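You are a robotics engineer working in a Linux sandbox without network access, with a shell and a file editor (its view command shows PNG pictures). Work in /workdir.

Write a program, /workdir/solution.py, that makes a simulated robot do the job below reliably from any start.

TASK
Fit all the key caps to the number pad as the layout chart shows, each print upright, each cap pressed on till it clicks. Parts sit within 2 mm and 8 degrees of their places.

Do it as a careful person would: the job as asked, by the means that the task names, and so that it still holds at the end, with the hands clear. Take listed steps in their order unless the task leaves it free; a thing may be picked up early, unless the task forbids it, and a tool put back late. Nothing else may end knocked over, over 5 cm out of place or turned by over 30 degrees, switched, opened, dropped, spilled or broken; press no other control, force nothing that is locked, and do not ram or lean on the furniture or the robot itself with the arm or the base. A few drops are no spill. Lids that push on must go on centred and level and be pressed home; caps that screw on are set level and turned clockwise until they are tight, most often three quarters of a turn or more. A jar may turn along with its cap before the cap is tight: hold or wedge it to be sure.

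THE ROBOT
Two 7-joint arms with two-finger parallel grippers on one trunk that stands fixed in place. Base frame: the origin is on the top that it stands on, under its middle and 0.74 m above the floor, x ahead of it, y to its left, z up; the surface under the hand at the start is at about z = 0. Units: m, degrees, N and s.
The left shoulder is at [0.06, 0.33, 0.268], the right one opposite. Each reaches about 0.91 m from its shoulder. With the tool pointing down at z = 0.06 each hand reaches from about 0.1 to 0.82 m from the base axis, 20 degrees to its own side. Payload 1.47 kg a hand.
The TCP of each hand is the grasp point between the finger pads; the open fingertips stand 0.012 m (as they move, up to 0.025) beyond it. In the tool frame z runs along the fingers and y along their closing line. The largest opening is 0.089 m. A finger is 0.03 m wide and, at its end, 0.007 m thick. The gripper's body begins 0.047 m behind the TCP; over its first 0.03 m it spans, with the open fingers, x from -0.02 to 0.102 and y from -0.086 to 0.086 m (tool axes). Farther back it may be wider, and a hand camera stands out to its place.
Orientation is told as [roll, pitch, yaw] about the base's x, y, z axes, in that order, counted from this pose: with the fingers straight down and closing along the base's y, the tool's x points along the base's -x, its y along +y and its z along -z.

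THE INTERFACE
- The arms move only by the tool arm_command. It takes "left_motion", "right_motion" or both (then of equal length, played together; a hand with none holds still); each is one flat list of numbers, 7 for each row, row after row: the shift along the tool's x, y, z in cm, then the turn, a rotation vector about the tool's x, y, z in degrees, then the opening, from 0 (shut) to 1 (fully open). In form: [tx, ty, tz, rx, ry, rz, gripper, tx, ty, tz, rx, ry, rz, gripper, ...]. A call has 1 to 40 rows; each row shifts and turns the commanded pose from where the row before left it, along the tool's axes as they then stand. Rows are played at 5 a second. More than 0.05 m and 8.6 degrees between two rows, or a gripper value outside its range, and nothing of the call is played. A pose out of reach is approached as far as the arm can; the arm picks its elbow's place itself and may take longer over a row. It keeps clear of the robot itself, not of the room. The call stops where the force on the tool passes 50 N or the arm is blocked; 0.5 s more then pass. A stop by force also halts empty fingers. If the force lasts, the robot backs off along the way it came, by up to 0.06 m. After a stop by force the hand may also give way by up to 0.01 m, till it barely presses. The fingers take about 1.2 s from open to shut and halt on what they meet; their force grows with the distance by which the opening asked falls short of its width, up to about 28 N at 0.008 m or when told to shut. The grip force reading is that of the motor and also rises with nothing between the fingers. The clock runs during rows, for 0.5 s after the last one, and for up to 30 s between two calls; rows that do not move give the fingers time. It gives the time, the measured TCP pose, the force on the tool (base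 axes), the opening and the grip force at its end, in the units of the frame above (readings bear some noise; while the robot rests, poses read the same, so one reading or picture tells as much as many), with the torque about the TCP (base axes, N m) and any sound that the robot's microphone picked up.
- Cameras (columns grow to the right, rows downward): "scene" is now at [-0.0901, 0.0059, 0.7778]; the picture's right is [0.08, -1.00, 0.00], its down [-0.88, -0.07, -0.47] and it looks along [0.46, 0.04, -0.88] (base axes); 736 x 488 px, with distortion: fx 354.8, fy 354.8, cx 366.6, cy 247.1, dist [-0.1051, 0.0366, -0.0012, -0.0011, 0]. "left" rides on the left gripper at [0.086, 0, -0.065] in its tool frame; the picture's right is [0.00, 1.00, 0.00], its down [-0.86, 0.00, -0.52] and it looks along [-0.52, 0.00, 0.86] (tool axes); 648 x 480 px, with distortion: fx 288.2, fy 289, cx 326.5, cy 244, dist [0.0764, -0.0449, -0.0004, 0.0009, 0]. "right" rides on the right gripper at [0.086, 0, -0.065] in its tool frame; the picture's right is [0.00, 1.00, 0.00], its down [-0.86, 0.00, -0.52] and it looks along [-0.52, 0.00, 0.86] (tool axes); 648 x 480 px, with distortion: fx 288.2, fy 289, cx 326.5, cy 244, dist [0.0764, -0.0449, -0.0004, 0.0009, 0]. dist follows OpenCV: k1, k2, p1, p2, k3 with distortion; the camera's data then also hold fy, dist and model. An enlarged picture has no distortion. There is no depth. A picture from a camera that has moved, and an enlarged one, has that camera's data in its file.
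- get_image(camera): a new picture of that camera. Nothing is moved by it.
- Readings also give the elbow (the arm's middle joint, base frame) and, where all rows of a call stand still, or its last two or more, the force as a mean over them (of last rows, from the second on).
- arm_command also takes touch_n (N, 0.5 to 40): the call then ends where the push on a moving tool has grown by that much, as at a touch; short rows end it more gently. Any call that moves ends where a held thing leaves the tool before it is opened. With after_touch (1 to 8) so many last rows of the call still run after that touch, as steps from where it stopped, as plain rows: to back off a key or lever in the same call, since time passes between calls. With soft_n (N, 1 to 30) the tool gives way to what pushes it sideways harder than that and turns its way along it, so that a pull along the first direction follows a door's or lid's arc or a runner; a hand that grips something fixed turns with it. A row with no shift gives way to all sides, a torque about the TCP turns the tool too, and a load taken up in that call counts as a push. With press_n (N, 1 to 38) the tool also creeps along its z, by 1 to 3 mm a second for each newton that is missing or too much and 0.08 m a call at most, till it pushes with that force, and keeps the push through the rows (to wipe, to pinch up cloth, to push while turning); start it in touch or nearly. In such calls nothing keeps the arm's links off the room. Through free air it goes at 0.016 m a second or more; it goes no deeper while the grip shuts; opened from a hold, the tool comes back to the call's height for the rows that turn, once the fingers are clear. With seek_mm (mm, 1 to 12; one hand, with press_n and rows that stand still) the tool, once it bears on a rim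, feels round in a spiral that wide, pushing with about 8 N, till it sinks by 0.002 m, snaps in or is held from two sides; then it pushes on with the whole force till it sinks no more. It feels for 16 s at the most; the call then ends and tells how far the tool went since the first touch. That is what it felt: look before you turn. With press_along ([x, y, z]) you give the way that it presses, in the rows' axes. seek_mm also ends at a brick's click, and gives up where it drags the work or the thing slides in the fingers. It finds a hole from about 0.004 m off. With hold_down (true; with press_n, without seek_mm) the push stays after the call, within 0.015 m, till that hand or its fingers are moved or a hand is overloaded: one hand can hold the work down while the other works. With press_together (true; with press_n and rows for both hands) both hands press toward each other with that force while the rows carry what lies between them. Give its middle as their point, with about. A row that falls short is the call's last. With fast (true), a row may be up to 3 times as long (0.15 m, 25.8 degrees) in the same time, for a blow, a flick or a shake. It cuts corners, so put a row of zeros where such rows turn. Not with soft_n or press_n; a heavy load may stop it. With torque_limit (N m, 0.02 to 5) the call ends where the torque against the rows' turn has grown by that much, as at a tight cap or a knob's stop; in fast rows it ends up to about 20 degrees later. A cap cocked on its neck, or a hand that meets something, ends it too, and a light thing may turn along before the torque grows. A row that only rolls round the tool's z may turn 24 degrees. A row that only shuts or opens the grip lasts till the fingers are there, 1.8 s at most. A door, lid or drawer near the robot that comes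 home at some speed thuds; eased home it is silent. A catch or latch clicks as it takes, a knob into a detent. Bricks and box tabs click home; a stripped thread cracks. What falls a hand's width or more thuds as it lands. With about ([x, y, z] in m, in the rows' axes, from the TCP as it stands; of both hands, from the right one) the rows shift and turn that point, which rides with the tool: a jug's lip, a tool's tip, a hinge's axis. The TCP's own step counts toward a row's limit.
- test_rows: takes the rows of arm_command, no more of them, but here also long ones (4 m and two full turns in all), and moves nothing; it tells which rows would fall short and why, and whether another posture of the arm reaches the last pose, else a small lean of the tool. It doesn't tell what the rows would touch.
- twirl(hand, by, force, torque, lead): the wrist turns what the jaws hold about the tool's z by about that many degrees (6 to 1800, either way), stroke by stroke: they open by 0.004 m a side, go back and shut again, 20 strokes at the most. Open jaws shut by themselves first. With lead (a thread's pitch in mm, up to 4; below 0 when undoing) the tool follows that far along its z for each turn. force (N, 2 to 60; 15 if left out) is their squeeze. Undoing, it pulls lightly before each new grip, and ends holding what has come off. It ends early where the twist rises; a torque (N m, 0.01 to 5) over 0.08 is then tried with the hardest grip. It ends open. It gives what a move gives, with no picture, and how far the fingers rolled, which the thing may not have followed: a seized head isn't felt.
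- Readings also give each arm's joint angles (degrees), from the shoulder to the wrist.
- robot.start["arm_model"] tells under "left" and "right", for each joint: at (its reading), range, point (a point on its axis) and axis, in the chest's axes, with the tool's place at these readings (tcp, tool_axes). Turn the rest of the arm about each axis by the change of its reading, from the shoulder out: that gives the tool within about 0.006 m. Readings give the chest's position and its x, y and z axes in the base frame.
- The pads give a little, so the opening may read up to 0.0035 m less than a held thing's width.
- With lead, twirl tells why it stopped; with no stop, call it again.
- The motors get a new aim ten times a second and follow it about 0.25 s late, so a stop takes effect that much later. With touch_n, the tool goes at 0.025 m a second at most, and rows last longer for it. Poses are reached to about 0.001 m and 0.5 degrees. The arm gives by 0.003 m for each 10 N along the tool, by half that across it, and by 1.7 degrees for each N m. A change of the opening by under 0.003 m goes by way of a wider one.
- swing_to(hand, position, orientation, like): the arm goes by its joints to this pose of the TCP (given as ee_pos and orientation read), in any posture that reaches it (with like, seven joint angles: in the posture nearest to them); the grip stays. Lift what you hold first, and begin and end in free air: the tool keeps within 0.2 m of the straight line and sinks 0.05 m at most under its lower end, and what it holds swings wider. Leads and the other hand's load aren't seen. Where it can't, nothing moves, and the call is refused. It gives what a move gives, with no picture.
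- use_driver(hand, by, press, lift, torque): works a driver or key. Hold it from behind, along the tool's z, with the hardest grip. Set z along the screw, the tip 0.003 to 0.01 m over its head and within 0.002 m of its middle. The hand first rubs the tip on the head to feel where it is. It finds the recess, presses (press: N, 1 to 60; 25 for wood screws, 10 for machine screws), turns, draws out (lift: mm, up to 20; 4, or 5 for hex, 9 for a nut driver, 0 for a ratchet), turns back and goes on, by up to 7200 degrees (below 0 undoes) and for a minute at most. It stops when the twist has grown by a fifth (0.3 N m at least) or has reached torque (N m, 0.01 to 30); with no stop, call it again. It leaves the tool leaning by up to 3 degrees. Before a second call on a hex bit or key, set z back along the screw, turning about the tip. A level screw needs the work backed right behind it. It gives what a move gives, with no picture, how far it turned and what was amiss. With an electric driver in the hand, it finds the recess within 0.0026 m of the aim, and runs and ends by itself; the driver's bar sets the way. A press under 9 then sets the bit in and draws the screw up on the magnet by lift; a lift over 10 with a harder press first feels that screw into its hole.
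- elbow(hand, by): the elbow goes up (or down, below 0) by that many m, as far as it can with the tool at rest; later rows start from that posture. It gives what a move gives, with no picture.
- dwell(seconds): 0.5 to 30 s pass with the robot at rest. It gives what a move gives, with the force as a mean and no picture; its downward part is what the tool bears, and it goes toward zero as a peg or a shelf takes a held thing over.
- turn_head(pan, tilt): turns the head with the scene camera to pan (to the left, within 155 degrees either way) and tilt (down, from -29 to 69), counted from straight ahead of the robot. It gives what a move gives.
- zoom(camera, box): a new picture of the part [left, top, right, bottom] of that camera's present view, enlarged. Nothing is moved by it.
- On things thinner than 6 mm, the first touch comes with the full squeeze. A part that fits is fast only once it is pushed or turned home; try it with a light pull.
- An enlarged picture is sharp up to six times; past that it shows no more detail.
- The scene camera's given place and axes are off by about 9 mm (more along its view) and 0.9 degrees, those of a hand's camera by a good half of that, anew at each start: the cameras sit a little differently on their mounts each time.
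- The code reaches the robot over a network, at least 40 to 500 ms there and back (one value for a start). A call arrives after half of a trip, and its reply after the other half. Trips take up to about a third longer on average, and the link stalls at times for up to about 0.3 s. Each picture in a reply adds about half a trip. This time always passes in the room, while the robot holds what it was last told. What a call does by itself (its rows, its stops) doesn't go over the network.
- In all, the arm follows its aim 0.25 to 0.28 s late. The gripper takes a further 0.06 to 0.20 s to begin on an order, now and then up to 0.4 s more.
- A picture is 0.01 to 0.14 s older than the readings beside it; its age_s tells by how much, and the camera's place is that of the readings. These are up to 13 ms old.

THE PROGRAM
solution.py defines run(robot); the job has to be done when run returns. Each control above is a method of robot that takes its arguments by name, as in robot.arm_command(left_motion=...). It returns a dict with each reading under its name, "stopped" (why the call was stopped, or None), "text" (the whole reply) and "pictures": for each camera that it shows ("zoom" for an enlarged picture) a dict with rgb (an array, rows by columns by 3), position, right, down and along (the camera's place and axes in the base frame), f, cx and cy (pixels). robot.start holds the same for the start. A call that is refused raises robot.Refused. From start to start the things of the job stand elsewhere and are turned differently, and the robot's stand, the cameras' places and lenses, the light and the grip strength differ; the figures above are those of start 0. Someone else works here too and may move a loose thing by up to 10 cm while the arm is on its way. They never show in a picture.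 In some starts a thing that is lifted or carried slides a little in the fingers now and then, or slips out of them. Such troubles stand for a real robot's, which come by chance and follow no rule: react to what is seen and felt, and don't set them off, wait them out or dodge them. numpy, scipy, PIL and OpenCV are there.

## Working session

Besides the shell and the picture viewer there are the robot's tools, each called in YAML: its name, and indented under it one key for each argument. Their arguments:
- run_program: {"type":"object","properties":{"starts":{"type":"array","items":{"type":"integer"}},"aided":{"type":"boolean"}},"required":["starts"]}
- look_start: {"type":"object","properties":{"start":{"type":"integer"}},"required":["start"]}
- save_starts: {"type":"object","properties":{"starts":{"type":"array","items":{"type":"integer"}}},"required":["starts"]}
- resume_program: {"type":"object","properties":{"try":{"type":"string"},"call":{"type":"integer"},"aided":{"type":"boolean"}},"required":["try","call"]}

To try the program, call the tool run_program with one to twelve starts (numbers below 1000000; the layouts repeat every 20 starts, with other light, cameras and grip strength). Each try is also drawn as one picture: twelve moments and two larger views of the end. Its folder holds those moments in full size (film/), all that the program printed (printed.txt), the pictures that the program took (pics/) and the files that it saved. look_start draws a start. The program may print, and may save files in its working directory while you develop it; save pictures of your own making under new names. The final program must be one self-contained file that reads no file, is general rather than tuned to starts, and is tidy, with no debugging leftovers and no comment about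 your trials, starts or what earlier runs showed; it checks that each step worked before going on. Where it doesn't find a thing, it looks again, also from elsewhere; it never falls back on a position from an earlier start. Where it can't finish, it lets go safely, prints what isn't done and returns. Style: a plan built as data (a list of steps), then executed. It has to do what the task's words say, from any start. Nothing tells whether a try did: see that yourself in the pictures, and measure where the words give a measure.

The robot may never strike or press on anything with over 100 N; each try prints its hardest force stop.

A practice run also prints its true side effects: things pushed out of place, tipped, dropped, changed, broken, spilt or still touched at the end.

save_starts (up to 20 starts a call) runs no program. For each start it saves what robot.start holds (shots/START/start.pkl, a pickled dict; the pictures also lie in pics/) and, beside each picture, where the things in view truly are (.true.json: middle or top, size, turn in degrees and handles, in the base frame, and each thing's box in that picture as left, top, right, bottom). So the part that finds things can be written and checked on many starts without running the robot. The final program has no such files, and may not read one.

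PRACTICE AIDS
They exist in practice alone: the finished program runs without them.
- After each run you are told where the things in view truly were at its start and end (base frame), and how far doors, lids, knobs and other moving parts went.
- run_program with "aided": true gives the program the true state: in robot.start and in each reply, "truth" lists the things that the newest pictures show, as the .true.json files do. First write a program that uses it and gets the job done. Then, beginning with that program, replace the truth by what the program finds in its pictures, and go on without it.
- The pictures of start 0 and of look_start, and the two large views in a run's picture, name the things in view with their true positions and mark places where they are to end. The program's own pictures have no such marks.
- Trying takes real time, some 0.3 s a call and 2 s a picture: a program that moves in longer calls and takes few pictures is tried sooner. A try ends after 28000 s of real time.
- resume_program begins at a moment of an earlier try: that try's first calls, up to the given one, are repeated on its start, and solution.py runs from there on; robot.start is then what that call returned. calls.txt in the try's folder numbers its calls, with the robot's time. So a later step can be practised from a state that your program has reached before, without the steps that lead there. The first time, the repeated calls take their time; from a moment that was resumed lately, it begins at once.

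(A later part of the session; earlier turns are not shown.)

run_program:
  starts: [300,302,310,315,317,318]

```text
start 300: the program ran to its end; ended at 1354 s after 954 calls; force stops 0; side effects: none; picture: runs/020_start300/film.png
truly, at the start (base frame, m): key cap middle [0.31, 0.343, 0.006], turned -60.0 degrees; key cap middle [0.452, 0.304, 0.02], turned -134.0 degrees; key cap middle [0.351, -0.198, 0.02], turned -80.0 degrees; key cap middle [0.485, 0.055, 0.02], turned 170.0 degrees; key cap middle [0.216, -0.202, 0.02], turned 74.0 degrees; key cap middle [0.286, 0.184, 0.02], turned -43.0 degrees; key cap middle [0.224, 0.034, 0.02], turned 55.0 degrees; key cap middle [0.204, -0.017, 0.02], turned 121.0 degrees; key cap middle [0.295, 0.071, 0.02], turned 104.0 degrees; key cap middle [0.343, 0.239, 0.02], turned -81.0 degrees; key cap middle [0.477, -0.041, 0.02], turned -62.0 degrees; key cap middle [0.461, 0.202, 0.02], turned -111.0 degrees; key cap middle [0.399, 0.102, 0.02], turned -81.0 degrees; key cap middle [0.257, -0.145, 0.02], turned -46.0 degrees; key cap middle [0.265, -0.318, 0.02], turned -67.0 degrees; key cap middle [0.163, -0.093, 0.008], turned 96.0 degrees
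truly, at the end (base frame, m): key cap middle [0.384, 0.028, 0.042], turned -90.0 degrees; key cap middle [0.384, 0.009, 0.042], turned -90.0 degrees; key cap middle [0.384, -0.01, 0.042], turned -91.0 degrees; key cap middle [0.384, -0.029, 0.042], turned -90.0 degrees; key cap middle [0.365, 0.028, 0.042], turned -89.0 degrees; key cap middle [0.365, 0.009, 0.042], turned -90.0 degrees; key cap middle [0.365, -0.01, 0.042], turned -91.0 degrees; key cap middle [0.355, -0.029, 0.042], turned -90.0 degrees; key cap middle [0.346, 0.028, 0.042], turned -90.0 degrees; key cap middle [0.345, 0.009, 0.042], turned -90.0 degrees; key cap middle [0.345, -0.01, 0.042], turned -89.0 degrees; key cap middle [0.326, 0.028, 0.042], turned -89.0 degrees; key cap middle [0.326, 0.009, 0.042], turned -90.0 degrees; key cap middle [0.326, -0.01, 0.042], turned -90.0 degrees; key cap middle [0.317, -0.029, 0.042], turned -90.0 degrees; key cap middle [0.307, 0.019, 0.042], turned -90.0 degrees
All caps are fitted and have clicked home.

start 302: the program ran to its end; ended at 1788 s after 1226 calls; force stops 1, the hardest at 76 N; side effects: none; picture: runs/020_start302/film.png
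truly, at the start (base frame, m): key cap middle [0.199, 0.156, 0.02], turned 42.0 degrees; key cap middle [0.393, 0.269, 0.02], turned 86.0 degrees; key cap middle [0.468, -0.004, 0.02], turned 67.0 degrees; key cap middle [0.352, 0.231, 0.02], turned 119.0 degrees; key cap middle [0.443, -0.258, 0.02], turned -112.0 degrees; key cap middle [0.485, 0.309, 0.02], turned 54.0 degrees; key cap middle [0.44, -0.136, 0.02], turned -101.0 degrees; key cap middle [0.262, 0.178, 0.02], turned -1.0 degrees; key cap middle [0.501, -0.174, 0.02], turned -120.0 degrees; key cap middle [0.206, -0.155, 0.02], turned -32.0 degrees; key cap middle [0.428, 0.288, 0.02], turned -105.0 degrees; key cap middle [0.461, 0.366, 0.02], turned -125.0 degrees; key cap middle [0.239, 0.045, 0.02], turned -30.0 degrees; key cap middle [0.271, -0.266, 0.02], turned -45.0 degrees; key cap middle [0.492, 0.092, 0.02], turned 69.0 degrees; key cap middle [0.192, -0.003, 0.02], turned 67.0 degrees
truly, at the end (base frame, m): key cap middle [0.383, 0.078, 0.042], turned -90.0 degrees; key cap middle [0.383, 0.059, 0.042], turned -90.0 degrees; key cap middle [0.383, 0.04, 0.042], turned -90.0 degrees; key cap middle [0.383, 0.021, 0.042], turned -89.0 degrees; key cap middle [0.371, 0.041, 0.056], turned 92.0 degrees; key cap middle [0.364, 0.059, 0.042], turned -89.0 degrees; key cap middle [0.364, 0.04, 0.042], turned -90.0 degrees; key cap middle [0.355, 0.021, 0.042], turned -90.0 degrees; key cap middle [0.345, 0.078, 0.043], turned -90.0 degrees; key cap middle [0.345, 0.059, 0.043], turned -179.0 degrees; key cap middle [0.345, 0.04, 0.042], turned -90.0 degrees; key cap middle [0.326, 0.078, 0.042], turned -90.0 degrees; key cap middle [0.326, 0.059, 0.042], turned -90.0 degrees; key cap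 middle [0.271, -0.266, 0.02], turned -45.0 degrees; key cap middle [0.317, 0.021, 0.042], turned -90.0 degrees; key cap middle [0.307, 0.068, 0.042], turned -91.0 degrees
Not fitted: the key in row 2, column 1; the key in row 3, column 2; the key in row 4, column 3; the key in row 5, column 3.

start 310: the program ran to its end; ended at 987 s after 673 calls; force stops 0; side effects: none; picture: runs/020_start310/film.png
truly, at the start (base frame, m): key cap middle [0.191, 0.21, 0.02], turned 135.0 degrees; key cap middle [0.41, -0.131, 0.02], turned -89.0 degrees; key cap middle [0.471, 0.081, 0.02], turned -83.0 degrees; key cap middle [0.441, 0.122, 0.02], turned 5.0 degrees; key cap middle [0.196, -0.307, 0.02], turned 46.0 degrees; key cap middle [0.374, 0.244, 0.02], turned 169.0 degrees; key cap middle [0.181, -0.198, 0.02], turned -23.0 degrees; key cap middle [0.471, 0.235, 0.02], turned 148.0 degrees; key cap middle [0.378, -0.398, 0.008], turned 88.0 degrees; key cap middle [0.203, 0.079, 0.02], turned -157.0 degrees; key cap middle [0.501, 0.122, 0.02], turned 89.0 degrees; key cap middle [0.201, 0.245, 0.02], turned -92.0 degrees; key cap middle [0.232, -0.243, 0.02], turned -92.0 degrees; key cap middle [0.218, -0.209, 0.02], turned 132.0 degrees; key cap middle [0.414, -0.405, 0.008], turned -92.0 degrees; key cap middle [0.466, -0.045, 0.02], turned -95.0 degrees
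truly, at the end (base frame, m): key cap middle [0.191, 0.21, 0.02], turned 135.0 degrees; key cap middle [0.391, -0.041, 0.052], turned 180.0 degrees; key cap middle [0.391, -0.06, 0.051], turned -91.0 degrees; key cap middle [0.391, -0.079, 0.051], turned -91.0 degrees; key cap middle [0.373, -0.022, 0.049], turned -90.0 degrees; key cap middle [0.372, -0.041, 0.049], turned -94.0 degrees; key cap middle [0.372, -0.06, 0.049], turned -91.0 degrees; key cap middle [0.362, -0.079, 0.048], turned -91.0 degrees; key cap middle [0.378, -0.398, 0.008], turned 88.0 degrees; key cap middle [0.353, -0.041, 0.047], turned -90.0 degrees; key cap middle [0.353, -0.06, 0.047], turned -91.0 degrees; key cap middle [0.201, 0.245, 0.02], turned -92.0 degrees; key cap middle [0.334, -0.04, 0.046], turned -91.0 degrees; key cap middle [0.334, -0.06, 0.045], turned -90.0 degrees; key cap middle [0.414, -0.405, 0.008], turned -92.0 degrees; key cap middle [0.254, -0.022, 0.02], turned -80.0 degrees
Not fitted: the key in row 1, column 1; the key in row 1, column 2; the key in row 3, column 1; the key in row 4, column 1; the key in row 4, column 4; the key in row 5, column 1; the key in row 5, column 3.

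start 315: the program ran to its end; ended at 1720 s after 1220 calls; force stops 1, the hardest at 58 N; side effects: none; picture: runs/020_start315/film.png
truly, at the start (base frame, m): key cap middle [0.492, 0.064, 0.02], turned -40.0 degrees; key cap middle [0.458, 0.162, 0.02], turned 69.0 degrees; key cap middle [0.363, 0.311, 0.02], turned -81.0 degrees; key cap middle [0.404, 0.192, 0.02], turned 131.0 degrees; key cap middle [0.288, 0.123, 0.02], turned -43.0 degrees; key cap middle [0.382, -0.049, 0.02], turned -5.0 degrees; key cap middle [0.281, -0.248, 0.02], turned -68.0 degrees; key cap middle [0.431, -0.097, 0.02], turned -40.0 degrees; key cap middle [0.325, -0.054, 0.02], turned -53.0 degrees; key cap middle [0.222, 0.083, 0.02], turned 47.0 degrees; key cap middle [0.446, 0.308, 0.02], turned -28.0 degrees; key cap middle [0.5, 0.183, 0.02], turned -159.0 degrees; key cap middle [0.17, -0.093, 0.006], turned 97.0 degrees; key cap middle [0.502, -0.155, 0.02], turned -148.0 degrees; key cap middle [0.492, -0.065, 0.02], turned -164.0 degrees; key cap middle [0.215, -0.042, 0.02], turned -48.0 degrees
truly, at the end (base frame, m): key cap middle [0.383, 0.079, 0.042], turned -91.0 degrees; key cap middle [0.383, 0.059, 0.042], turned -89.0 degrees; key cap middle [0.383, 0.04, 0.042], turned -90.0 degrees; key cap middle [0.383, 0.021, 0.042], turned -90.0 degrees; key cap middle [0.364, 0.079, 0.042], turned -90.0 degrees; key cap middle [0.364, 0.06, 0.042], turned -90.0 degrees; key cap middle [0.364, 0.04, 0.042], turned -90.0 degrees; key cap middle [0.355, 0.021, 0.042], turned -90.0 degrees; key cap middle [0.326, 0.059, 0.042], turned -90.0 degrees; key cap middle [0.345, 0.06, 0.042], turned -89.0 degrees; key cap middle [0.345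, 0.04, 0.042], turned -93.0 degrees; key cap middle [0.326, 0.079, 0.042], turned -91.0 degrees; key cap middle [0.319, 0.279, 0.02], turned -41.0 degrees; key cap middle [0.326, 0.041, 0.042], turned -91.0 degrees; key cap middle [0.317, 0.021, 0.042], turned -90.0 degrees; key cap middle [0.307, 0.069, 0.042], turned -90.0 degrees
Not fitted: the key in row 3, column 1; the key in row 4, column 2; the key in row 5, column 3.

start 317: the program ran to its end; ended at 1244 s after 956 calls; force stops 0; side effects: none; picture: runs/020_start317/film.png
truly, at the start (base frame, m): key cap middle [0.268, 0.271, 0.02], turned -34.0 degrees; key cap middle [0.227, 0.153, 0.02], turned 9.0 degrees; key cap middle [0.163, -0.028, 0.006], turned -144.0 degrees; key cap middle [0.182, -0.087, 0.02], turned -114.0 degrees; key cap middle [0.483, -0.149, 0.02], turned 156.0 degrees; key cap middle [0.198, 0.212, 0.02], turned -172.0 degrees; key cap middle [0.383, -0.241, 0.02], turned 176.0 degrees; key cap middle [0.361, 0.263, 0.02], turned 90.0 degrees; key cap middle [0.436, 0.044, 0.02], turned 48.0 degrees; key cap middle [0.498, 0.074, 0.02], turned -122.0 degrees; key cap middle [0.444, 0.131, 0.02], turned 111.0 degrees; key cap middle [0.181, 0.178, 0.02], turned -111.0 degrees; key cap middle [0.221, -0.19, 0.02], turned 136.0 degrees; key cap middle [0.388, -0.394, 0.008], turned -155.0 degrees; key cap middle [0.254, -0.124, 0.02], turned 2.0 degrees; key cap middle [0.492, -0.193, 0.02], turned -143.0 degrees
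truly, at the end (base frame, m): key cap middle [0.384, -0.021, 0.042], turned -90.0 degrees; key cap middle [0.384, -0.04, 0.042], turned -90.0 degrees; key cap middle [0.384, -0.06, 0.042], turned -90.0 degrees; key cap middle [0.384, -0.079, 0.042], turned -89.0 degrees; key cap middle [0.365, -0.021, 0.042], turned -89.0 degrees; key cap middle [0.365, -0.04, 0.042], turned -89.0 degrees; key cap middle [0.365, -0.06, 0.042], turned -90.0 degrees; key cap middle [0.355, -0.079, 0.042], turned -89.0 degrees; key cap middle [0.345, -0.021, 0.042], turned -90.0 degrees; key cap middle [0.346, -0.041, 0.042], turned -88.0 degrees; key cap middle [0.346, -0.06, 0.042], turned -90.0 degrees; key cap middle [0.326, -0.021, 0.042], turned -89.0 degrees; key cap middle [0.326, -0.041, 0.042], turned -90.0 degrees; key cap middle [0.326, -0.06, 0.042], turned -90.0 degrees; key cap middle [0.317, -0.079, 0.042], turned -90.0 degrees; key cap middle [0.307, -0.031, 0.042], turned -90.0 degrees
All caps are fitted and have clicked home.

start 318: the program ran to its end; ended at 1391 s after 971 calls; force stops 0; side effects: none; picture: runs/020_start318/film.png
truly, at the start (base frame, m): key cap middle [0.325, 0.136, 0.02], turned -63.0 degrees; key cap middle [0.316, -0.043, 0.02], turned 119.0 degrees; key cap middle [0.366, 0.163, 0.02], turned -150.0 degrees; key cap middle [0.215, 0.308, 0.02], turned -1.0 degrees; key cap middle [0.48, -0.11, 0.02], turned -78.0 degrees; key cap middle [0.28, 0.351, 0.02], turned -41.0 degrees; key cap middle [0.267, -0.02, 0.02], turned 82.0 degrees; key cap middle [0.171, 0.096, 0.016], turned 80.0 degrees; key cap middle [0.466, 0.044, 0.02], turned -147.0 degrees; key cap middle [0.401, 0.217, 0.02], turned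 67.0 degrees; key cap middle [0.216, 0.005, 0.02], turned 87.0 degrees; key cap middle [0.423, 0.37, 0.02], turned -166.0 degrees; key cap middle [0.221, 0.091, 0.02], turned 157.0 degrees; key cap middle [0.339, -0.205, 0.02], turned -34.0 degrees; key cap middle [0.208, -0.236, 0.02], turned -56.0 degrees; key cap middle [0.286, -0.273, 0.02], turned 141.0 degrees
truly, at the end (base frame, m): key cap middle [0.384, 0.078, 0.042], turned -90.0 degrees; key cap middle [0.384, 0.059, 0.042], turned -91.0 degrees; key cap middle [0.384, 0.04, 0.042], turned -90.0 degrees; key cap middle [0.384, 0.021, 0.042], turned -90.0 degrees; key cap middle [0.365, 0.078, 0.042], turned -89.0 degrees; key cap middle [0.365, 0.059, 0.042], turned -90.0 degrees; key cap middle [0.365, 0.04, 0.042], turned -89.0 degrees; key cap middle [0.355, 0.021, 0.042], turned -89.0 degrees; key cap middle [0.346, 0.078, 0.042], turned -90.0 degrees; key cap middle [0.346, 0.059, 0.042], turned -90.0 degrees; key cap middle [0.346, 0.04, 0.042], turned -90.0 degrees; key cap middle [0.327, 0.078, 0.042], turned -90.0 degrees; key cap middle [0.327, 0.059, 0.042], turned -89.0 degrees; key cap middle [0.326, 0.04, 0.043], turned 1.0 degrees; key cap middle [0.317, 0.021, 0.042], turned -90.0 degrees; key cap middle [0.308, 0.069, 0.042], turned -90.0 degrees
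Not fitted: the key in row 4, column 3.
```

```bash
cd /workdir; ls runs | tail -20; wc -l src/*.py; cat dev/drop.py; cat dev/summ.py
```

```text
017_start207
017_start212
017_start214
017_start216
017_start226
017_start233
017_start239
018_start301
018_start303
018_start305
018_start308
018_start309
018_start311
019_start311
020_start300
020_start302
020_start310
020_start315
020_start317
020_start318
   52 src/dev_tail.py
   79 src/p0_head.py
  193 src/p1_view.py
  264 src/p2_caps.py
  109 src/p3_chart.py
  151 src/p4_table.py
  135 src/p5_grasp.py
  204 src/p6_arm.py
  678 src/p7_job.py
 1865 total
_seat, _press, _dropped, _pushed = Job.seat, Job.press, set(), set()
def _drop_seat(self, hand):
    arm, key = self.arms[hand], self.held.key
    rng = np.random.default_rng(int(abs(self.chart.foot.ravel()[0]) * 1e7) + key)
    if key not in _dropped and len(self.fitted) >= 8 and rng.random() < 0.55:
        _dropped.add(key)
        axes, kind = arm.aim[1], rng.choice(["wrong", "turned", "off", "off"])
        others = [k for k in range(17) if k != key and k not in self.fitted and KEYS[k][2:] == (1, 1)]
        if KEYS[key][2:] != (1, 1) or (kind == "wrong" and not others): kind = "off"
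        if kind == "turned":
            axes = min((turn("z", s) @ axes for s in (90, -90)), key=lambda a: abs(arm.twist(arm.place, a) - 180))
        place = self.over_stem(axes, LOOSE_FOOT) + 7 * MM * UP
        if kind == "wrong": place += self.pad.stems()[rng.choice(others)] - self.pad.stems()[key]
        if kind == "off": place += turn("z", rng.uniform(0, 360)) @ [rng.uniform(3, 8), 0, 7] * MM
        arm.follow([(self.clear_over(place), axes, 0), (place, axes, 0)]); arm.settle(place, axes, np.full(3, 0.7 * MM))
        note("DROP key", key, kind, (place - self.over_stem(axes, LOOSE_FOOT)) * 1000)
        arm.follow([(place, axes, arm.width + 8 * MM)] * 2)
        raise Slip("dropped on purpose")
    return _seat(self, hand)
Job.seat = _drop_seat
def _push_press(self, hand, key):
    _press(self, hand, key)
    n, arm = len(self.fitted), self.arms[hand]
    if n in (3, 12) and n not in _pushed:
        _pushed.add(n)
        side, axes = (1 if self.pad.middle[1] > 0 else -1), tool_axes(90 * arm.side)
        if self.pad.middle[1] ** 2 < 1e-4: side = arm.side
        axes = tool_axes(0)if arm.can_take(arm.place, tool_axes(0)) else tool_axes(180)
        start = np.r_[self.pad.middle + [0.012 if n == 3 else -0.025, side * 0.075], 0.0435]
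        arm.follow(self.route(arm, start + 0.03 * UP, axes, 0))
        if not arm.follow([(start, axes, 0)], touch=4):
            felt = arm.follow([(start - [0, side * 0.04, 0], axes, 0)], 5 * MM, touch=15)
            note("PUSH", felt, (arm.place - start) * 1000)
        arm.follow([(self.clear_over(arm.place), axes, 0)])
Job.press = _push_press
import sys,glob,re,collections
for r in sorted(glob.glob('/workdir/runs/%s_*'%sys.argv[1])):
    L=open(r+'/log.txt').read().splitlines(); c=collections.OrderedDict()
    for l in L:
        m=re.search(r'#(\d+) +(!! .*|sound.*|inspect_pad|stray.*|last survey.*)',l)
        if m:
            k=re.sub(r'-?\d+\.?\d*','',m.group(2)).replace('!! ','').replace('Step ','').replace('the ','').replace('x = , y = ','')[:48]
            if 'All caps' in k or k=='last survey; doubts []': continue
            c.setdefault(k,[]).append(m.group(1))
    print(r.split('start')[-1], '; '.join('%s #%s'%(k,','.join(v)) for k,v in c.items()))
```

```bash
cd /workdir; cat src/p7_job.py
```

```text
# ---------------------------------------------------------------- the job

TRAVEL_HEIGHT = 0.105
PATIENCE = 9                # surveys in a row without a cap fitted, before giving up
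SETBACKS = 14               # the same for failed steps


def key_name(key):
    column, row, _, _ = KEYS[key]
    return f"the key in row {int(row) + 1}, column {int(column) + 1}"


def spot_name(point):
    return f"x = {point[0]:.3f}, y = {point[1]:.3f}"


def box_round(middle, half, heights):
    return box_points(middle[0] + half[0] * np.array([-1, 1]), middle[1] + half[1] * np.array([-1, 1]), heights)


class Job:
    """The steps of the plan.  A step may return further steps, which are done next."""

    def __init__(self, robot):
        self.robot = robot
        self.head = Head(robot)
        self.arms = {hand: Arm(robot, hand) for hand in SHOULDERS}
        self.pad = self.chart = self.table = self.chart_sight = None
        self.rough_pad = None   # the pad as the head camera places it
        self.stem_sights = {}
        self.bare_pad = {}      # each camera's first views of the pad, in the pad's frame
        self.clicked = set()    # the keys at which a click was heard
        self.fitted = set()     # the keys whose caps are known to be home
        self.loose = []         # the caps that the last survey saw lying about
        self.visits = []        # where a hand has looked for a cap
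        self.tried = []         # the poses in which caps have been gripped
        self.tried_seats = []   # and the tool's axes with which each was brought to its stem
        self.held = None        # the cap in the hand, in the tool's frame
        self.moves = 0          # how often the present cap has been put down
        self.failed_presses = [0] * len(KEYS)
        self.idle_surveys = self.setbacks = 0

    # ------------------------------------------------------------ getting ready

    def park(self, hand):
        """Rise, by the first way that is in reach, and swing aside."""
        arm = self.arms[hand]
        if arm.place[2] < 0.22:
            start, axes = arm.aim
            stage, level = self.stage_for(start), tool_axes(tool_yaw(axes))
            raised = [(np.r_[stage[:2], 0.24], level, arm.opening)]
            ways = (self.way_out(arm) + raised, [(stage, level, arm.opening)] + raised,
                    [(np.r_[start[:2], 0.24], axes, arm.opening)], [(self.clear_over(start), axes, arm.opening)])
            for path in islice((path for path in ways if arm.reaches(path, anyhow=True)), 1):
                arm.follow(path)
        arm.park()

    def find_things(self):
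        """Find the pad and the chart with the head camera."""
        self.head.error = np.zeros(6)
        for pan, tilt in ((0, 58), (0, 50), (20, 58), (-20, 58)):
            self.robot.turn_head(pan=pan, tilt=tilt)
            whole = self.head.look()
            self.pad = self.chart_sight = None
            for across in (0, 0.3, -0.3):
                middle = whole.on_level(whole.centre + [0, 30], 0)[:2] + [0, across]
                view = self.head.look(box_round(middle, (0.25, 0.3), [0]))
                self.pad = find_pad(view, middle, (0.2, 0.25), range(-180, 180, 3))
                if self.pad:
                    break
            if self.pad is None:
                continue
            for across in (0, 0.15, -0.15):
                behind = self.pad.middle + [0.25, across]
                view = self.head.look(box_round(behind, (0.09, 0.22), [0]).tolist() + [[*behind + [0.09, 0], 0.28]])
                mapping = chart_homography(view.rgb)
                if mapping is None:
                    continue
                corners = cv2.perspectiveTransform(np.array([[[-1.3, -1.2], [4.3, -1.2], [4.3, 5.6], [-1.3, 5.6]]]), mapping)
                view = self.head.look(view.on_level(corners[0], 0))
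                mapping = chart_homography(view.rgb)
                if mapping is not None:
                    self.chart_sight, self.chart = (view, mapping), Chart(view, mapping)
                    return
        raise Setback("the pad or the chart can't be found")

    def pad_views(self, arm, pad):
        """Pictures of the whole pad from a hand's camera, from one side after another."""
        for swing, pitch in ((90, 25), (0, 0), (180, 0), (135, 10), (45, 10)):
            axes = tool_axes(pad.yaw + arm.side * swing, pitch)
            sight = CAMERA_PLACE + 0.18 * turn("y", -CAMERA_LEAN)[:, 2]
            path = self.route(arm, np.r_[pad.middle, STEM_RED] - axes @ sight, axes, FULL_OPENING)
            if arm.reaches(path):
                arm.follow(path + path[-1:])
                arm.wait_for_fingers()
                yield arm.camera.look(box_round(pad.middle, (0.065, 0.06), [STEM_RED]))

    def sight_stems(self, hand):
        """Show a hand's camera the stems from three sides."""
        sights = []
        self.arms[hand].camera.error = np.zeros(6)
        for view in self.pad_views(self.arms[hand], self.pad):
            pad = find_pad(view, self.pad.middle, (0.035, 0.035), self.pad.yaw + np.arange(-4, 5))
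            pixels = stem_pixels(view, pad) if pad else {}
            keep("stems", view, hand=hand, count=len(pixels))  #DEV
            if len(pixels) >= 10:
                sights.append((view, pixels))
            if len(sights) >= 3:
                _, pad, miss = calibrate(sights, self.pad, (4, 0.6))
                note("calib", hand, pad.middle * 1000, round(pad.yaw, 2), round(miss * 1000, 2))  #DEV
                if miss < 0.7 * MM:
                    self.stem_sights[hand] = sights, pad
                    return
        raise Setback(f"the {hand} camera can't be calibrated on the stems")

    def map_table(self):
        """Agree on the pad's place, correct all cameras by it, and measure the mat and the chart."""
        pads = [pad for _, pad in self.stem_sights.values()]
        rough, self.pad = self.pad, Pad(np.mean([pad.middle for pad in pads], axis=0), np.mean([pad.yaw for pad in pads]))
        for hand, (sights, _) in self.stem_sights.items():
            self.arms[hand].camera.error = error = calibrate(sights, self.pad, (4, 0.6), pad_known=True)[0]
            self.bare_pad[hand] = [view.moved(error).seen_from(*self.pad.frame()) for view, _ in sights]
        view = self.head.look(box_round(rough.middle, (0.08, 0.07), [STEM_RED]))
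        pixels = stem_pixels(view, find_pad(view, rough.middle, (0.01, 0.01), rough.yaw + np.arange(-3, 4)) or rough)
        if len(pixels) < 10:
            raise Setback("the head camera doesn't show the stems")
        self.head.error = error = calibrate([(view, pixels)], self.pad, (7, 0.6), pad_known=True)[0]
        self.bare_pad["head"], self.rough_pad = view.moved(error).seen_from(*self.pad.frame()), self.pad
        mat = find_mat(self.head.look(box_round(self.pad.middle, (0.22, 0.42), [0])), self.pad)
        if mat is None:
            raise Setback("the mat can't be found")
        view, mapping = self.chart_sight
        self.chart = Chart(view.moved(error), mapping)
        self.table = Table(self.pad, mat, self.chart)
        keep("chart", view.moved(error), mapping=mapping, pad=vars(self.pad), mat=vars(mat))  #DEV
        note("table", self.pad, mat, self.chart.normal, self.chart.foot.ravel())  #DEV

    def measure_pad(self, hand, rough):
        """Measure a pad that has been moved, by its rim, with a hand's camera."""
        for view in self.pad_views(self.arms[hand], rough):
            known = min(self.bare_pad[hand], key=lambda known: length(known.place - rough.local(view.place)))
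            pad, likeness = follow_pad(view, known, rough, 0.25 * MM, 28, np.arange(-3, 3.1, 0.25))
            note("measure pad", rough, pad, likeness)  #DEV
            if likeness > 0.8 and length(known.place - pad.local(view.place)) < 20 * MM:
                self.pad, self.rough_pad, self.table = pad, rough, replace(self.table, pad=pad)
                return
        raise Setback("the pad can't be measured where it stands now")

    # ------------------------------------------------------------ planning

    def survey(self):
        """Look over the table with the head camera, and plan the work that is left."""
        self.idle_surveys, self.moves = self.idle_surveys + 1, 0
        rough = self.moved_pad()
        if rough and self.idle_surveys <= PATIENCE:
            print(f"The pad has been moved to {spot_name(rough.middle)}.")
            hand = self.hand_for(rough.middle)
            self.visits.append(rough.middle)
            return [("measure_pad", hand, rough), ("park", hand), ("survey",)]
        doubts = self.doubts_on_pad()
        if len(self.fitted) == len(KEYS) or self.idle_surveys > PATIENCE:
            note("last survey; doubts", [d.place * 1000 for d in doubts])  #DEV
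            for doubt in doubts:
                print(f"The pad doesn't look as it should at {spot_name(doubt.place)}.")
            return []
        self.loose, mat = [], self.table.mat
        half = np.ptp(mat.world(RING * mat.half, 0), axis=0)[:2] / 2 + (0.09 if self.idle_surveys < 3 else 0.2)
        counts = np.ceil(half / (0.13, 0.16))
        for i, j in product(*(np.arange(1 - count, count, 2) for count in counts)):
            self.scan(self.head, mat.middle + half / counts * (i, j), half / counts)
        targets = [cap for cap in self.loose if cap.score > (0.45 if self.idle_surveys < 2 else 0.2)]
        targets = best_first(targets)[:len(KEYS) - len(self.fitted) + self.idle_surveys]
        note("survey", len(self.fitted), "fitted; doubts", [d.place * 1000 for d in doubts], "loose", np.array([cap.score for cap in best_first(self.loose)][:20 - len(self.fitted)]))  #DEV
        plan = self.plan_for(doubts + targets)
        if len(doubts + targets) < len(KEYS) - len(self.fitted) and self.idle_surveys in (3, 5):
            plan += [(step, hand) for hand in self.arms for step in ("search", "park")]
        return plan + [("survey",)]

    def scan(self, camera, middle, half):
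        """Add the caps in a stretch of the table to those known."""
        view = camera.look(box_round(middle, half + 0.02, [0, 0.025]))
        keep("scan", view, middle=middle, half=half)  #DEV
        self.loose += self.table.loose_caps(view, middle, half + 5 * MM, [cap for cap in self.loose if cap.score > 0.2])

    def plan_for(self, caps):
        """Steps for these caps: any astray on the pad first, then hand by hand, the easy ones first."""
        def order(cap):
            awkward = cap.tilt() > 5 or self.table.mat.outside(cap.place) > 0
            return not self.table.on_pad(cap.place), self.hand_for(cap.place), awkward, length(cap.place[:2] - self.pad.middle)

        plan = []
        for hand, group in groupby(sorted(caps, key=order), key=lambda cap: self.hand_for(cap.place)):
            plan += [("inspect_pad", hand, cap.place) if self.table.on_pad(cap.place) else ("inspect", hand, cap)
                     for cap in group] + [("park", hand)]
        return plan

    def visits_to(self, point):
        return sum(length(visit[:2] - point[:2]) < 15 * MM for visit in self.visits)

    def hand_for(self, point):
        """The nearer hand, unless its own shoulder cramps it; every second time the other one, if it reaches."""
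        hands = sorted(SHOULDERS, key=lambda hand: length(point[:2] - SHOULDERS[hand]))
        near, far = (length(point[:2] - SHOULDERS[hand]) for hand in hands)
        return hands[int(far < 0.8 and (self.visits_to(point) + (near < 0.21)) % 2)]

    def moved_pad(self):
        """The pad as the head camera places it, if that isn't where it stood before."""
        before = self.rough_pad
        view = self.head.look(box_round(before.middle, (0.2, 0.2), [CASE_TOP]))
        pad, likeness = follow_pad(view, self.bare_pad["head"], before, MM, 130, range(-40, 41, 2))
        note("pad watch", (pad.middle - before.middle) * 1000, pad.yaw - before.yaw, "%.2f" % likeness)  #DEV
        moved = length(pad.middle - before.middle) > 1.9 * MM or abs(pad.yaw - before.yaw) > 1.9
        return pad if moved and likeness > 0.6 else None

    def doubts_on_pad(self):
        """Places where the pad doesn't look as it should: a print missing, a stem covered, something astray."""
        view = self.head.look(box_round(self.pad.middle, (0.08, 0.07), [STEM_RED]))
        keep("pad", view, fitted=sorted(self.fitted))  #DEV
        grid = level_grid(self.pad.middle, (0.085, 0.085), MM, STEM_TOP + 5 * MM)
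        change = tones(view.colours(grid, blur=2)) - tones(self.bare_pad["head"].colours(self.pad.local(grid), blur=2))
        change -= np.median(change, axis=(0, 1))
        explained = np.zeros(grid.shape[:2], np.uint8)
        for cap in self.fitted_caps():
            cap.silhouette(explained, view.cells(grid))
        lighter = change.mean(2)
        odd = (lighter > 0.2) | (lighter < -0.6) | (length(change - lighter[..., None]) > 0.1)
        odd = smooth(odd & (cv2.dilate(explained, np.ones((5, 5))) == 0), 6)
        points = list(grid[(odd > 0.2) & (odd == cv2.dilate(odd, np.ones((25, 25))))])
        for key, stem in enumerate(self.pad.stems(grid[0, 0, 2])):
            if not self.looks_right(view, key) and all(length(stem - point) > 22 * MM for point in points):
                points.append(stem)
        return [Cap(SQUARE, point, np.eye(3)) for point in points if self.table.on_pad(point)]

    def search(self, hand):
        """Look from above at the places round the mat that the head camera sees badly."""
        arm, mat = self.arms[hand], self.table.mat
        self.loose = []
        for along, across in ((-1.3, 0.1), (-1.3, 0.6), (-0.7, 1.15), (0.5, 1.15), (0.9, 0.7), (0.8, 0.2), (-0.2, 0.4)):
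            middle = mat.world(mat.half * (along, across * arm.side), 0)[:2]
            place = np.r_[middle, 0.2]
            for twist in (180, 120, 240):
                path = self.route(arm, place, tool_axes(arm.bearing(place) + arm.side * twist, 10), FULL_OPENING)
                if arm.reaches(path):
                    arm.follow(path)
                    self.scan(arm.camera, middle, np.array([0.11, 0.11]))
                    break
        return [("inspect", hand, cap) for cap in best_first(self.loose)[:3] if cap.score > 0.45]

    # ------------------------------------------------------------ helpers of the steps

    def fitted_caps(self):
        return [self.pad.cap(key) for key in self.fitted]

    def stem_shows(self, view, key):
        patch = level_grid(self.pad.stems()[key, :2], (3 * MM, 3 * MM), 0.5 * MM, STEM_RED + MM)
        rgb = view.colours(patch, blur=1)
        return np.mean((redness(rgb) > 0.25) & (rgb[..., 1] - rgb[..., 2] < 0.3 * (rgb[..., 0] - rgb[..., 2]))) > 0.15

    def landmark(self, key):
        """The middle of what a key should show: its print if it is fitted, or else its stem."""
        return self.pad.stems(SEATED_FOOT + CAP_HEIGHT if key in self.fitted else STEM_RED + MM)[key]

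    def looks_right(self, view, key):
< truncated lines 266-423 >
...sp.pitch_down is None:
                seat = self.pad.cap(cap.key).place, self.seat_axes(cap, grasp.axes)
                fingers = seat[0] + finger_points(15 * MM, 20 * MM) @ seat[1].T
                total += arm.swing(pose, seat) / 200 + 20 * (not arm.can_take(*seat))
                total += clearance(fingers, self.fitted_caps()) < 0
                total += 4 * sum(key == cap.key and np.allclose(axes, seat[1]) for key, axes in self.tried_seats)
            return total

        near, far = [table.mat] + about, table.pad_blocks() + self.fitted_caps()
        if table.pad_blocks()[0].outside(cap.place) < 0.04:
            near, far = near + far, []
        far += [table.chart] + [other for other in self.loose if 0.04 < length(other.place - cap.place) < 0.16]
        options, refused = grasps(cap, near, far, ROOMY), []
        if not options or self.visits_to(cap.place) > 1:
            options += grasps(cap, near, far, TIGHT)
        for grasp in sorted(options, key=cost):
            if any(np.allclose(axes, grasp.axes) for axes in refused):
                continue
            path = self.route(arm, grasp.above(), grasp.axes, grasp.opening)
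            if arm.reaches(path + [(grasp.place, grasp.axes, grasp.opening)]):
                note("  grasp cost %.1f yaw %.0f pitch %.0f" % (grasp.cost, tool_yaw(grasp.axes), np.degrees(np.arcsin(grasp.axes[2, 0]))), (cap.place - grasp.place) @ grasp.axes * 1000, round(grasp.opening * 1000), grasp.pitch_down, "key", cap.key)  #DEV
                return grasp
            refused.append(grasp.axes)
        raise Skip(f"the {arm.hand} hand finds no grip on the cap at {spot_name(cap.place)}")

    # ------------------------------------------------------------ handling one cap

    def pick(self, hand, cap, grasp):
        """Close the fingers on a cap, check that they hold something of its width, and lift it."""
        arm = self.arms[hand]
        self.tried.append((grasp.place, grasp.axes))
        arm.follow(self.route(arm, grasp.above(), grasp.axes, grasp.opening))
        arm.settle(grasp.above(), grasp.axes, np.array([1.2, 1.0, 3]) * MM)
        arm.wait_for_fingers()
        blocked = (arm.follow([(grasp.place, grasp.axes, grasp.opening)], touch=4)
                   or arm.settle(grasp.place, grasp.axes, np.array([1.5, 1.3, 0.6]) * MM, touch=4))
        if blocked and length(arm.place - grasp.place) > 2 * MM:
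            raise Setback("the fingers met something on their way to a cap")
        arm.grip(0)
        if not -6 * MM < arm.width - grasp.width < 2 * MM:
            raise Setback(f"the fingers shut to {arm.width / MM:.0f} mm, not on the cap's {grasp.width / MM:.0f} mm")
        held = cap.seen_from(arm.place, arm.axes)
        across = held.axes[:, np.abs(held.axes[1]).argmax()]
        squaring = Rotation.from_rotvec(np.cross(across * np.sign(across[1]), [0, 1, 0])).as_matrix()
        if self.table.on_pad(cap.place) and arm.follow([(arm.aim[0] + 8 * MM * UP, arm.aim[1], 0)], 2 * MM, touch=8):
            raise Setback("the cap on the pad holds fast")
        self.held = replace(held, place=held.place * [1, 0, 1], axes=squaring @ held.axes)
        arm.follow([(arm.aim[0] + 8 * MM * UP, grasp.axes, 0), (grasp.above() + 8 * MM * UP, grasp.axes, 0)])
        self.check_hold(arm)

    def check_hold(self, arm):
        if arm.width < 5 * MM:
            raise Slip("the cap slipped out of the fingers")

    def in_hand(self, arm):
        """The held cap in the base frame."""
        return self.held.seen_from(-arm.place @ arm.axes, arm.axes.T)

    def over_stem(self, axes, foot):
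        """The place of the TCP that has the held cap over its stem, with its foot at a height."""
        return self.pad.cap(self.held.key, foot).place - axes @ self.held.place

    def carry(self, hand):
        """Carry the cap over its stem, and look whether the stem is free and the cap is still held as it was."""
        arm, key = self.arms[hand], self.held.key
        axes = self.seat_axes(self.in_hand(arm), arm.axes)
        self.tried_seats.append((key, axes))
        arm.follow(self.route(arm, self.clear_over(self.over_stem(axes, LOOSE_FOOT)), axes, 0))
        self.check_hold(arm)
        view = arm.camera.look(np.vstack([arm.place + (self.held.corners() - [3 * MM, 0, 0]) @ arm.axes.T,
                                          box_round(self.pad.stems()[key], (0.012, 0.012), [STEM_RED])]))
        keep("held", view, place=arm.place, axes=arm.axes, held=(self.held.place, self.held.axes), key=key)  #DEV
        if not self.stem_shows(view, key):
            raise Setback(f"the stem of {key_name(key)} doesn't show")
        view = view.seen_from(arm.place, arm.axes)
        seen = EdgeFit([view], self.held.place, 3 * MM).refine(self.held, (3, 0.3, 0.1, 0.5, 5, 0.5))
        read = self.chart.read([view], seen)
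        note("  held", (seen.place - self.held.place) * 1000, "lean %.1f score %.2f" % (180 - seen.tilt(), seen.score), "key", read and read.key, self.chart.last, "w", arm.width)  #DEV
        if not read or read.key != key or seen.tilt() < 174 or length(seen.place - self.held.place) > 1.5 * MM:
            raise Setback("the cap has moved in the fingers")
        self.held = replace(self.held, place=(self.held.place + 2 * seen.place) / 3 * [1, 0, 1])

    def seat(self, hand):
        """Lower the cap onto its stem and let go."""
        arm, key = self.arms[hand], self.held.key
        axes, tolerance = self.square_axes(arm.axes), np.array([0.6, 0.6, 2]) * MM
        high, low = (self.over_stem(axes, foot) for foot in (SEATED_FOOT + CAP_HEIGHT + 5 * MM, STEM_TOP + 2.5 * MM))
        for _ in range(2):
            arm.follow([(high, axes, 0)])
            arm.settle(high, axes, 1.5 * tolerance)
            self.check_hold(arm)
            snaps = arm.snaps
            if not (arm.follow([(low, axes, 0)], 4 * MM, touch=2.5) or arm.settle(low, axes, tolerance, touch=2.5)):
                arm.follow([(self.over_stem(axes, LOOSE_FOOT - MM), axes, 0)], MM, touch=2)
            miss = arm.place - self.over_stem(axes, LOOSE_FOOT)
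            note("  seat miss", miss @ axes * 1000, "w", arm.width, "snaps", arm.snaps - snaps)  #DEV
            if arm.snaps > snaps:
                self.clicked.add(key)
            self.check_hold(arm)
            if key in self.clicked or (miss[2] < 5.5 * MM and length(miss[:2]) < 1.8 * MM):
                break
        else:
            raise Setback(f"the cap doesn't go down on {key_name(key)}")
        self.held, self.failed_presses[key] = None, 0
        opening = arm.width + 6 * MM
        arm.follow([(*arm.aim, opening)] * 2 + [(arm.aim[0] + 12 * MM * UP, axes, opening)], 6 * MM)

    def check_seat(self, hand, key):
        """Look at the cap on its stem before pressing it."""
        arm, seat = self.arms[hand], self.pad.cap(key, LOOSE_FOOT)
        arm.follow([(seat.place + 0.08 * UP, self.square_axes(arm.axes), 0)] * 2)
        view = arm.camera.look(box_round(seat.place, (0.025, 0.025), [seat.place[2]]))
        keep("seat", view, key=key, fitted=sorted(self.fitted))  #DEV
        if not self.rests_on_stem(view, key):
            raise Setback(f"the cap doesn't sit square on {key_name(key)}")

    def press(self, hand, key):
        """Press a cap with the shut fingertips till it clicks: flat, or else with their edge alone."""
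        arm = self.arms[hand]
        self.failed_presses[key] += 1
        for pitch, force in ((0, 14), (10, 14), (10, 22)):
            axes = self.square_axes(arm.axes, pitch)
            home = self.pad.stems(SEATED_FOOT + PRESSED_HEIGHT)[key] - axes @ [-FINGER_EDGE * (pitch > 0), 0, fingertip(0)]
            arm.follow(self.route(arm, home + 7 * MM * UP, axes, 0))
            arm.settle(home + 7 * MM * UP, axes, np.array([1.2, 1.0, 2]) * MM)
            arm.wait_for_fingers()
            snaps = arm.snaps
            if arm.follow([(home + 1.7 * MM * UP, axes, 0)], 1.5 * MM, touch=2) and arm.place[2] > home[2] + 2.5 * MM:
                raise Setback(f"the cap on {key_name(key)} stands {(arm.place - home)[2] / MM:.1f} mm proud")
            felt = arm.follow([(home - 0.6 * MM * force * UP, axes, 0)], MM, touch=force)
            proud = arm.place[2] - home[2]
            arm.follow([(self.clear_over(home), axes, 0)])
            note("  pressed %.1f" % (proud * 1000), "pitch", pitch, "felt", felt, "snaps", arm.snaps - snaps)  #DEV
            if arm.snaps > snaps:
                self.clicked.add(key)
            if key in self.clicked and -2 * MM < proud < 1.8 * MM:
                self.fitted.add(key)
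                self.idle_surveys = self.setbacks = self.moves = 0
                return
        raise Setback(f"the cap on {key_name(key)} didn't click home")

    def free_places(self, arm, pitch):
        """Places on the mat for the held cap, each with the pose that sets it there, the best first."""
        mat, options = self.table.mat, []
        others = [cap for cap in self.loose if cap.score > 0.3]
        obstacles = others + self.table.pad_blocks() + self.fitted_caps() + [self.chart]
        parts = np.vstack([self.held.corners(), finger_points(0.015, 0.02) + UP * fingertip(arm.width)])
        handy = SHOULDERS[arm.hand] + [0.3, -0.15 * arm.side]
        for along, across, twist in product((-0.4, -0.15, 0.1, 0.35), (0.4, 0.5, 0.6, 0.7), range(60, 301, 30)):
            spot = mat.world(mat.half * (along, across * arm.side), MAT_TOP)
            axes = tool_axes(arm.bearing(spot) + arm.side * twist, pitch)
            place = spot - axes @ self.held.place * [1, 1, 0] - (parts @ axes[2]).min() * UP
            span = min(arm.span(*pose) for pose in self.way_up(place - 0.03 * axes[:, 2], axes))
            if span < 0.19 or clearance(place + hand_points(0.045) @ axes.T, obstacles) < 12 * MM:
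                continue
            room = min([0.07] + [length((cap.place - spot)[:2]) for cap in others])
            effort = arm.swing(arm.aim, (place, axes)) / 90 + length(spot[:2] - handy) / 0.1 + 2 * self.visits_to(spot)
            facing = axes @ self.held.axes[:, 2]
            if abs(facing[2]) < 0.7:
                effort += max(0.0, abs(arm.twist(spot, tool_axes(heading(-facing))) - 180) - 90) / 10
            options.append((effort - room / 0.005, spot, place, axes))
        return [option[1:] for option in sorted(options, key=lambda option: option[0])]

    def is_free(self, arm, spot):
        """Whether the hand's camera shows bare mat round a spot below the hand."""
        view = arm.camera.look(box_round(spot, (0.04, 0.04), [MAT_TOP]))
        keep("spot", view, spot=spot)  #DEV
        grid = level_grid(spot[:2], (0.04, 0.04), MM, MAT_TOP)
        hidden = np.zeros(grid.shape[:2], np.uint8)
        self.in_hand(arm).silhouette(hidden, view.cells(grid))
        in_view = (length(grid - spot) < 0.035) & ((grid - spot) @ arm.axes[:, 0] > -0.008)
        in_view &= cv2.dilate(hidden, np.ones((11, 11))) == 0
        return np.mean(self.table.oddness(view, grid)[in_view] > 2) < 0.05

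    def put_down(self, hand, pitch):
        """Put the held cap on a free part of the mat, tipping it by the tool's pitch."""
        arm, taken = self.arms[hand], []
        self.moves += 1
        for spot, place, axes in self.free_places(arm, pitch)[:60]:
            if any(length(spot - other) < 0.04 for other in taken) or not arm.reaches(self.route(arm, place, axes, 0)):
                continue
            arm.follow(self.route(arm, self.clear_over(spot), tool_axes(tool_yaw(axes)), 0))
            self.check_hold(arm)
            if not self.is_free(arm, spot):
                taken.append(spot)
                continue
            arm.follow(self.route(arm, place + 0.015 * UP, axes, 0))
            self.check_hold(arm)
            arm.follow([(place - 6 * MM * UP, axes, 0)], 2 * MM, touch=2.5)
            note("  put down", spot * 1000, "yaw %.0f pitch %d" % (tool_yaw(axes), pitch), (arm.place - place) * 1000)  #DEV
            cap, self.held = self.in_hand(arm), None
            opening, raised = arm.width + 12 * MM, arm.aim[0] + MM * UP
            arm.follow([(*arm.aim, opening)] * 2 + [(raised, axes, opening), (raised - 0.03 * axes[:, 2], axes, opening)], 0.01)
            return [("inspect", hand, replace(cap, place=spot + 7 * MM * UP))]
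        raise Setback("there is no free place for the cap")

    def let_go(self, hand):
        """Free a hand where it is: lower what it holds till it touches, open and rise."""
        arm, held, self.held = self.arms[hand], self.held, None
        arm.aim = arm.place, arm.axes
        if held is not None and arm.width > 5 * MM:
            arm.follow([(np.r_[arm.place[:2], 0.02], arm.axes, 0)], touch=2.5)
        gripping = arm.opening == 0 and arm.width > 3 * MM
        opening = min(FULL_OPENING, arm.width + 5 * MM) if gripping else arm.opening
        arm.follow([(*arm.aim, opening)] * 2 + [(arm.place - 0.03 * arm.axes[:, 2], arm.axes, opening)], 0.015)

    # ------------------------------------------------------------ when a step fails

    def recovery(self, step, details, trouble):
        """The plan that frees the hand after a failed step and takes the work up again."""
        self.setbacks += 1
        if isinstance(trouble, Slip):
            self.held = None
        hands = [detail for detail in details[:1] if detail in self.arms]
        if self.setbacks > SETBACKS:
            return []
        if self.held is not None and step != "put_down":
            freeing = [("put_down", hand, 0) for hand in hands]
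        else:
            freeing = [("let_go", hand) for hand in hands if step != "let_go"]
        if self.table is None:
            return freeing + PLAN
        return freeing + [("park", hand) for hand in hands] + [("survey",)]


PLAN = [("park", "left"), ("park", "right"), ("find_things",),
        ("sight_stems", "left"), ("park", "left"), ("sight_stems", "right"), ("park", "right"),
        ("map_table",), ("survey",)]


def execute(job, plan):
    """Do the steps of a plan in turn, with those that they add, and plan anew where one fails."""
    while plan:
        dev_step(job, plan)  #DEV
        step, *details = plan.pop(0)
        try:
            plan = (getattr(job, step)(*details) or []) + plan
        except Skip as trouble:
            print(f"Step {step}: {trouble}.")
            job.moves = 0
        except (Setback, job.robot.Refused) as trouble:
            print(f"Step {step}: {trouble}.")
            plan = job.recovery(step, details, trouble)


def run(robot):
    robot = dev_robot(robot)  #DEV
    job = Job(robot)
    dev_start(job)  #DEV
    execute(job, list(PLAN))
    if job.setbacks > SETBACKS:
        for hand in job.arms:
            execute(job, [("let_go", hand), ("park", hand)])
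    missing = [key_name(key) for key in range(len(KEYS)) if key not in job.fitted]
    print("Not fitted: " + "; ".join(missing) + "." if missing else "All caps are fitted and have clicked home.")
    dev_end()  #DEV
```

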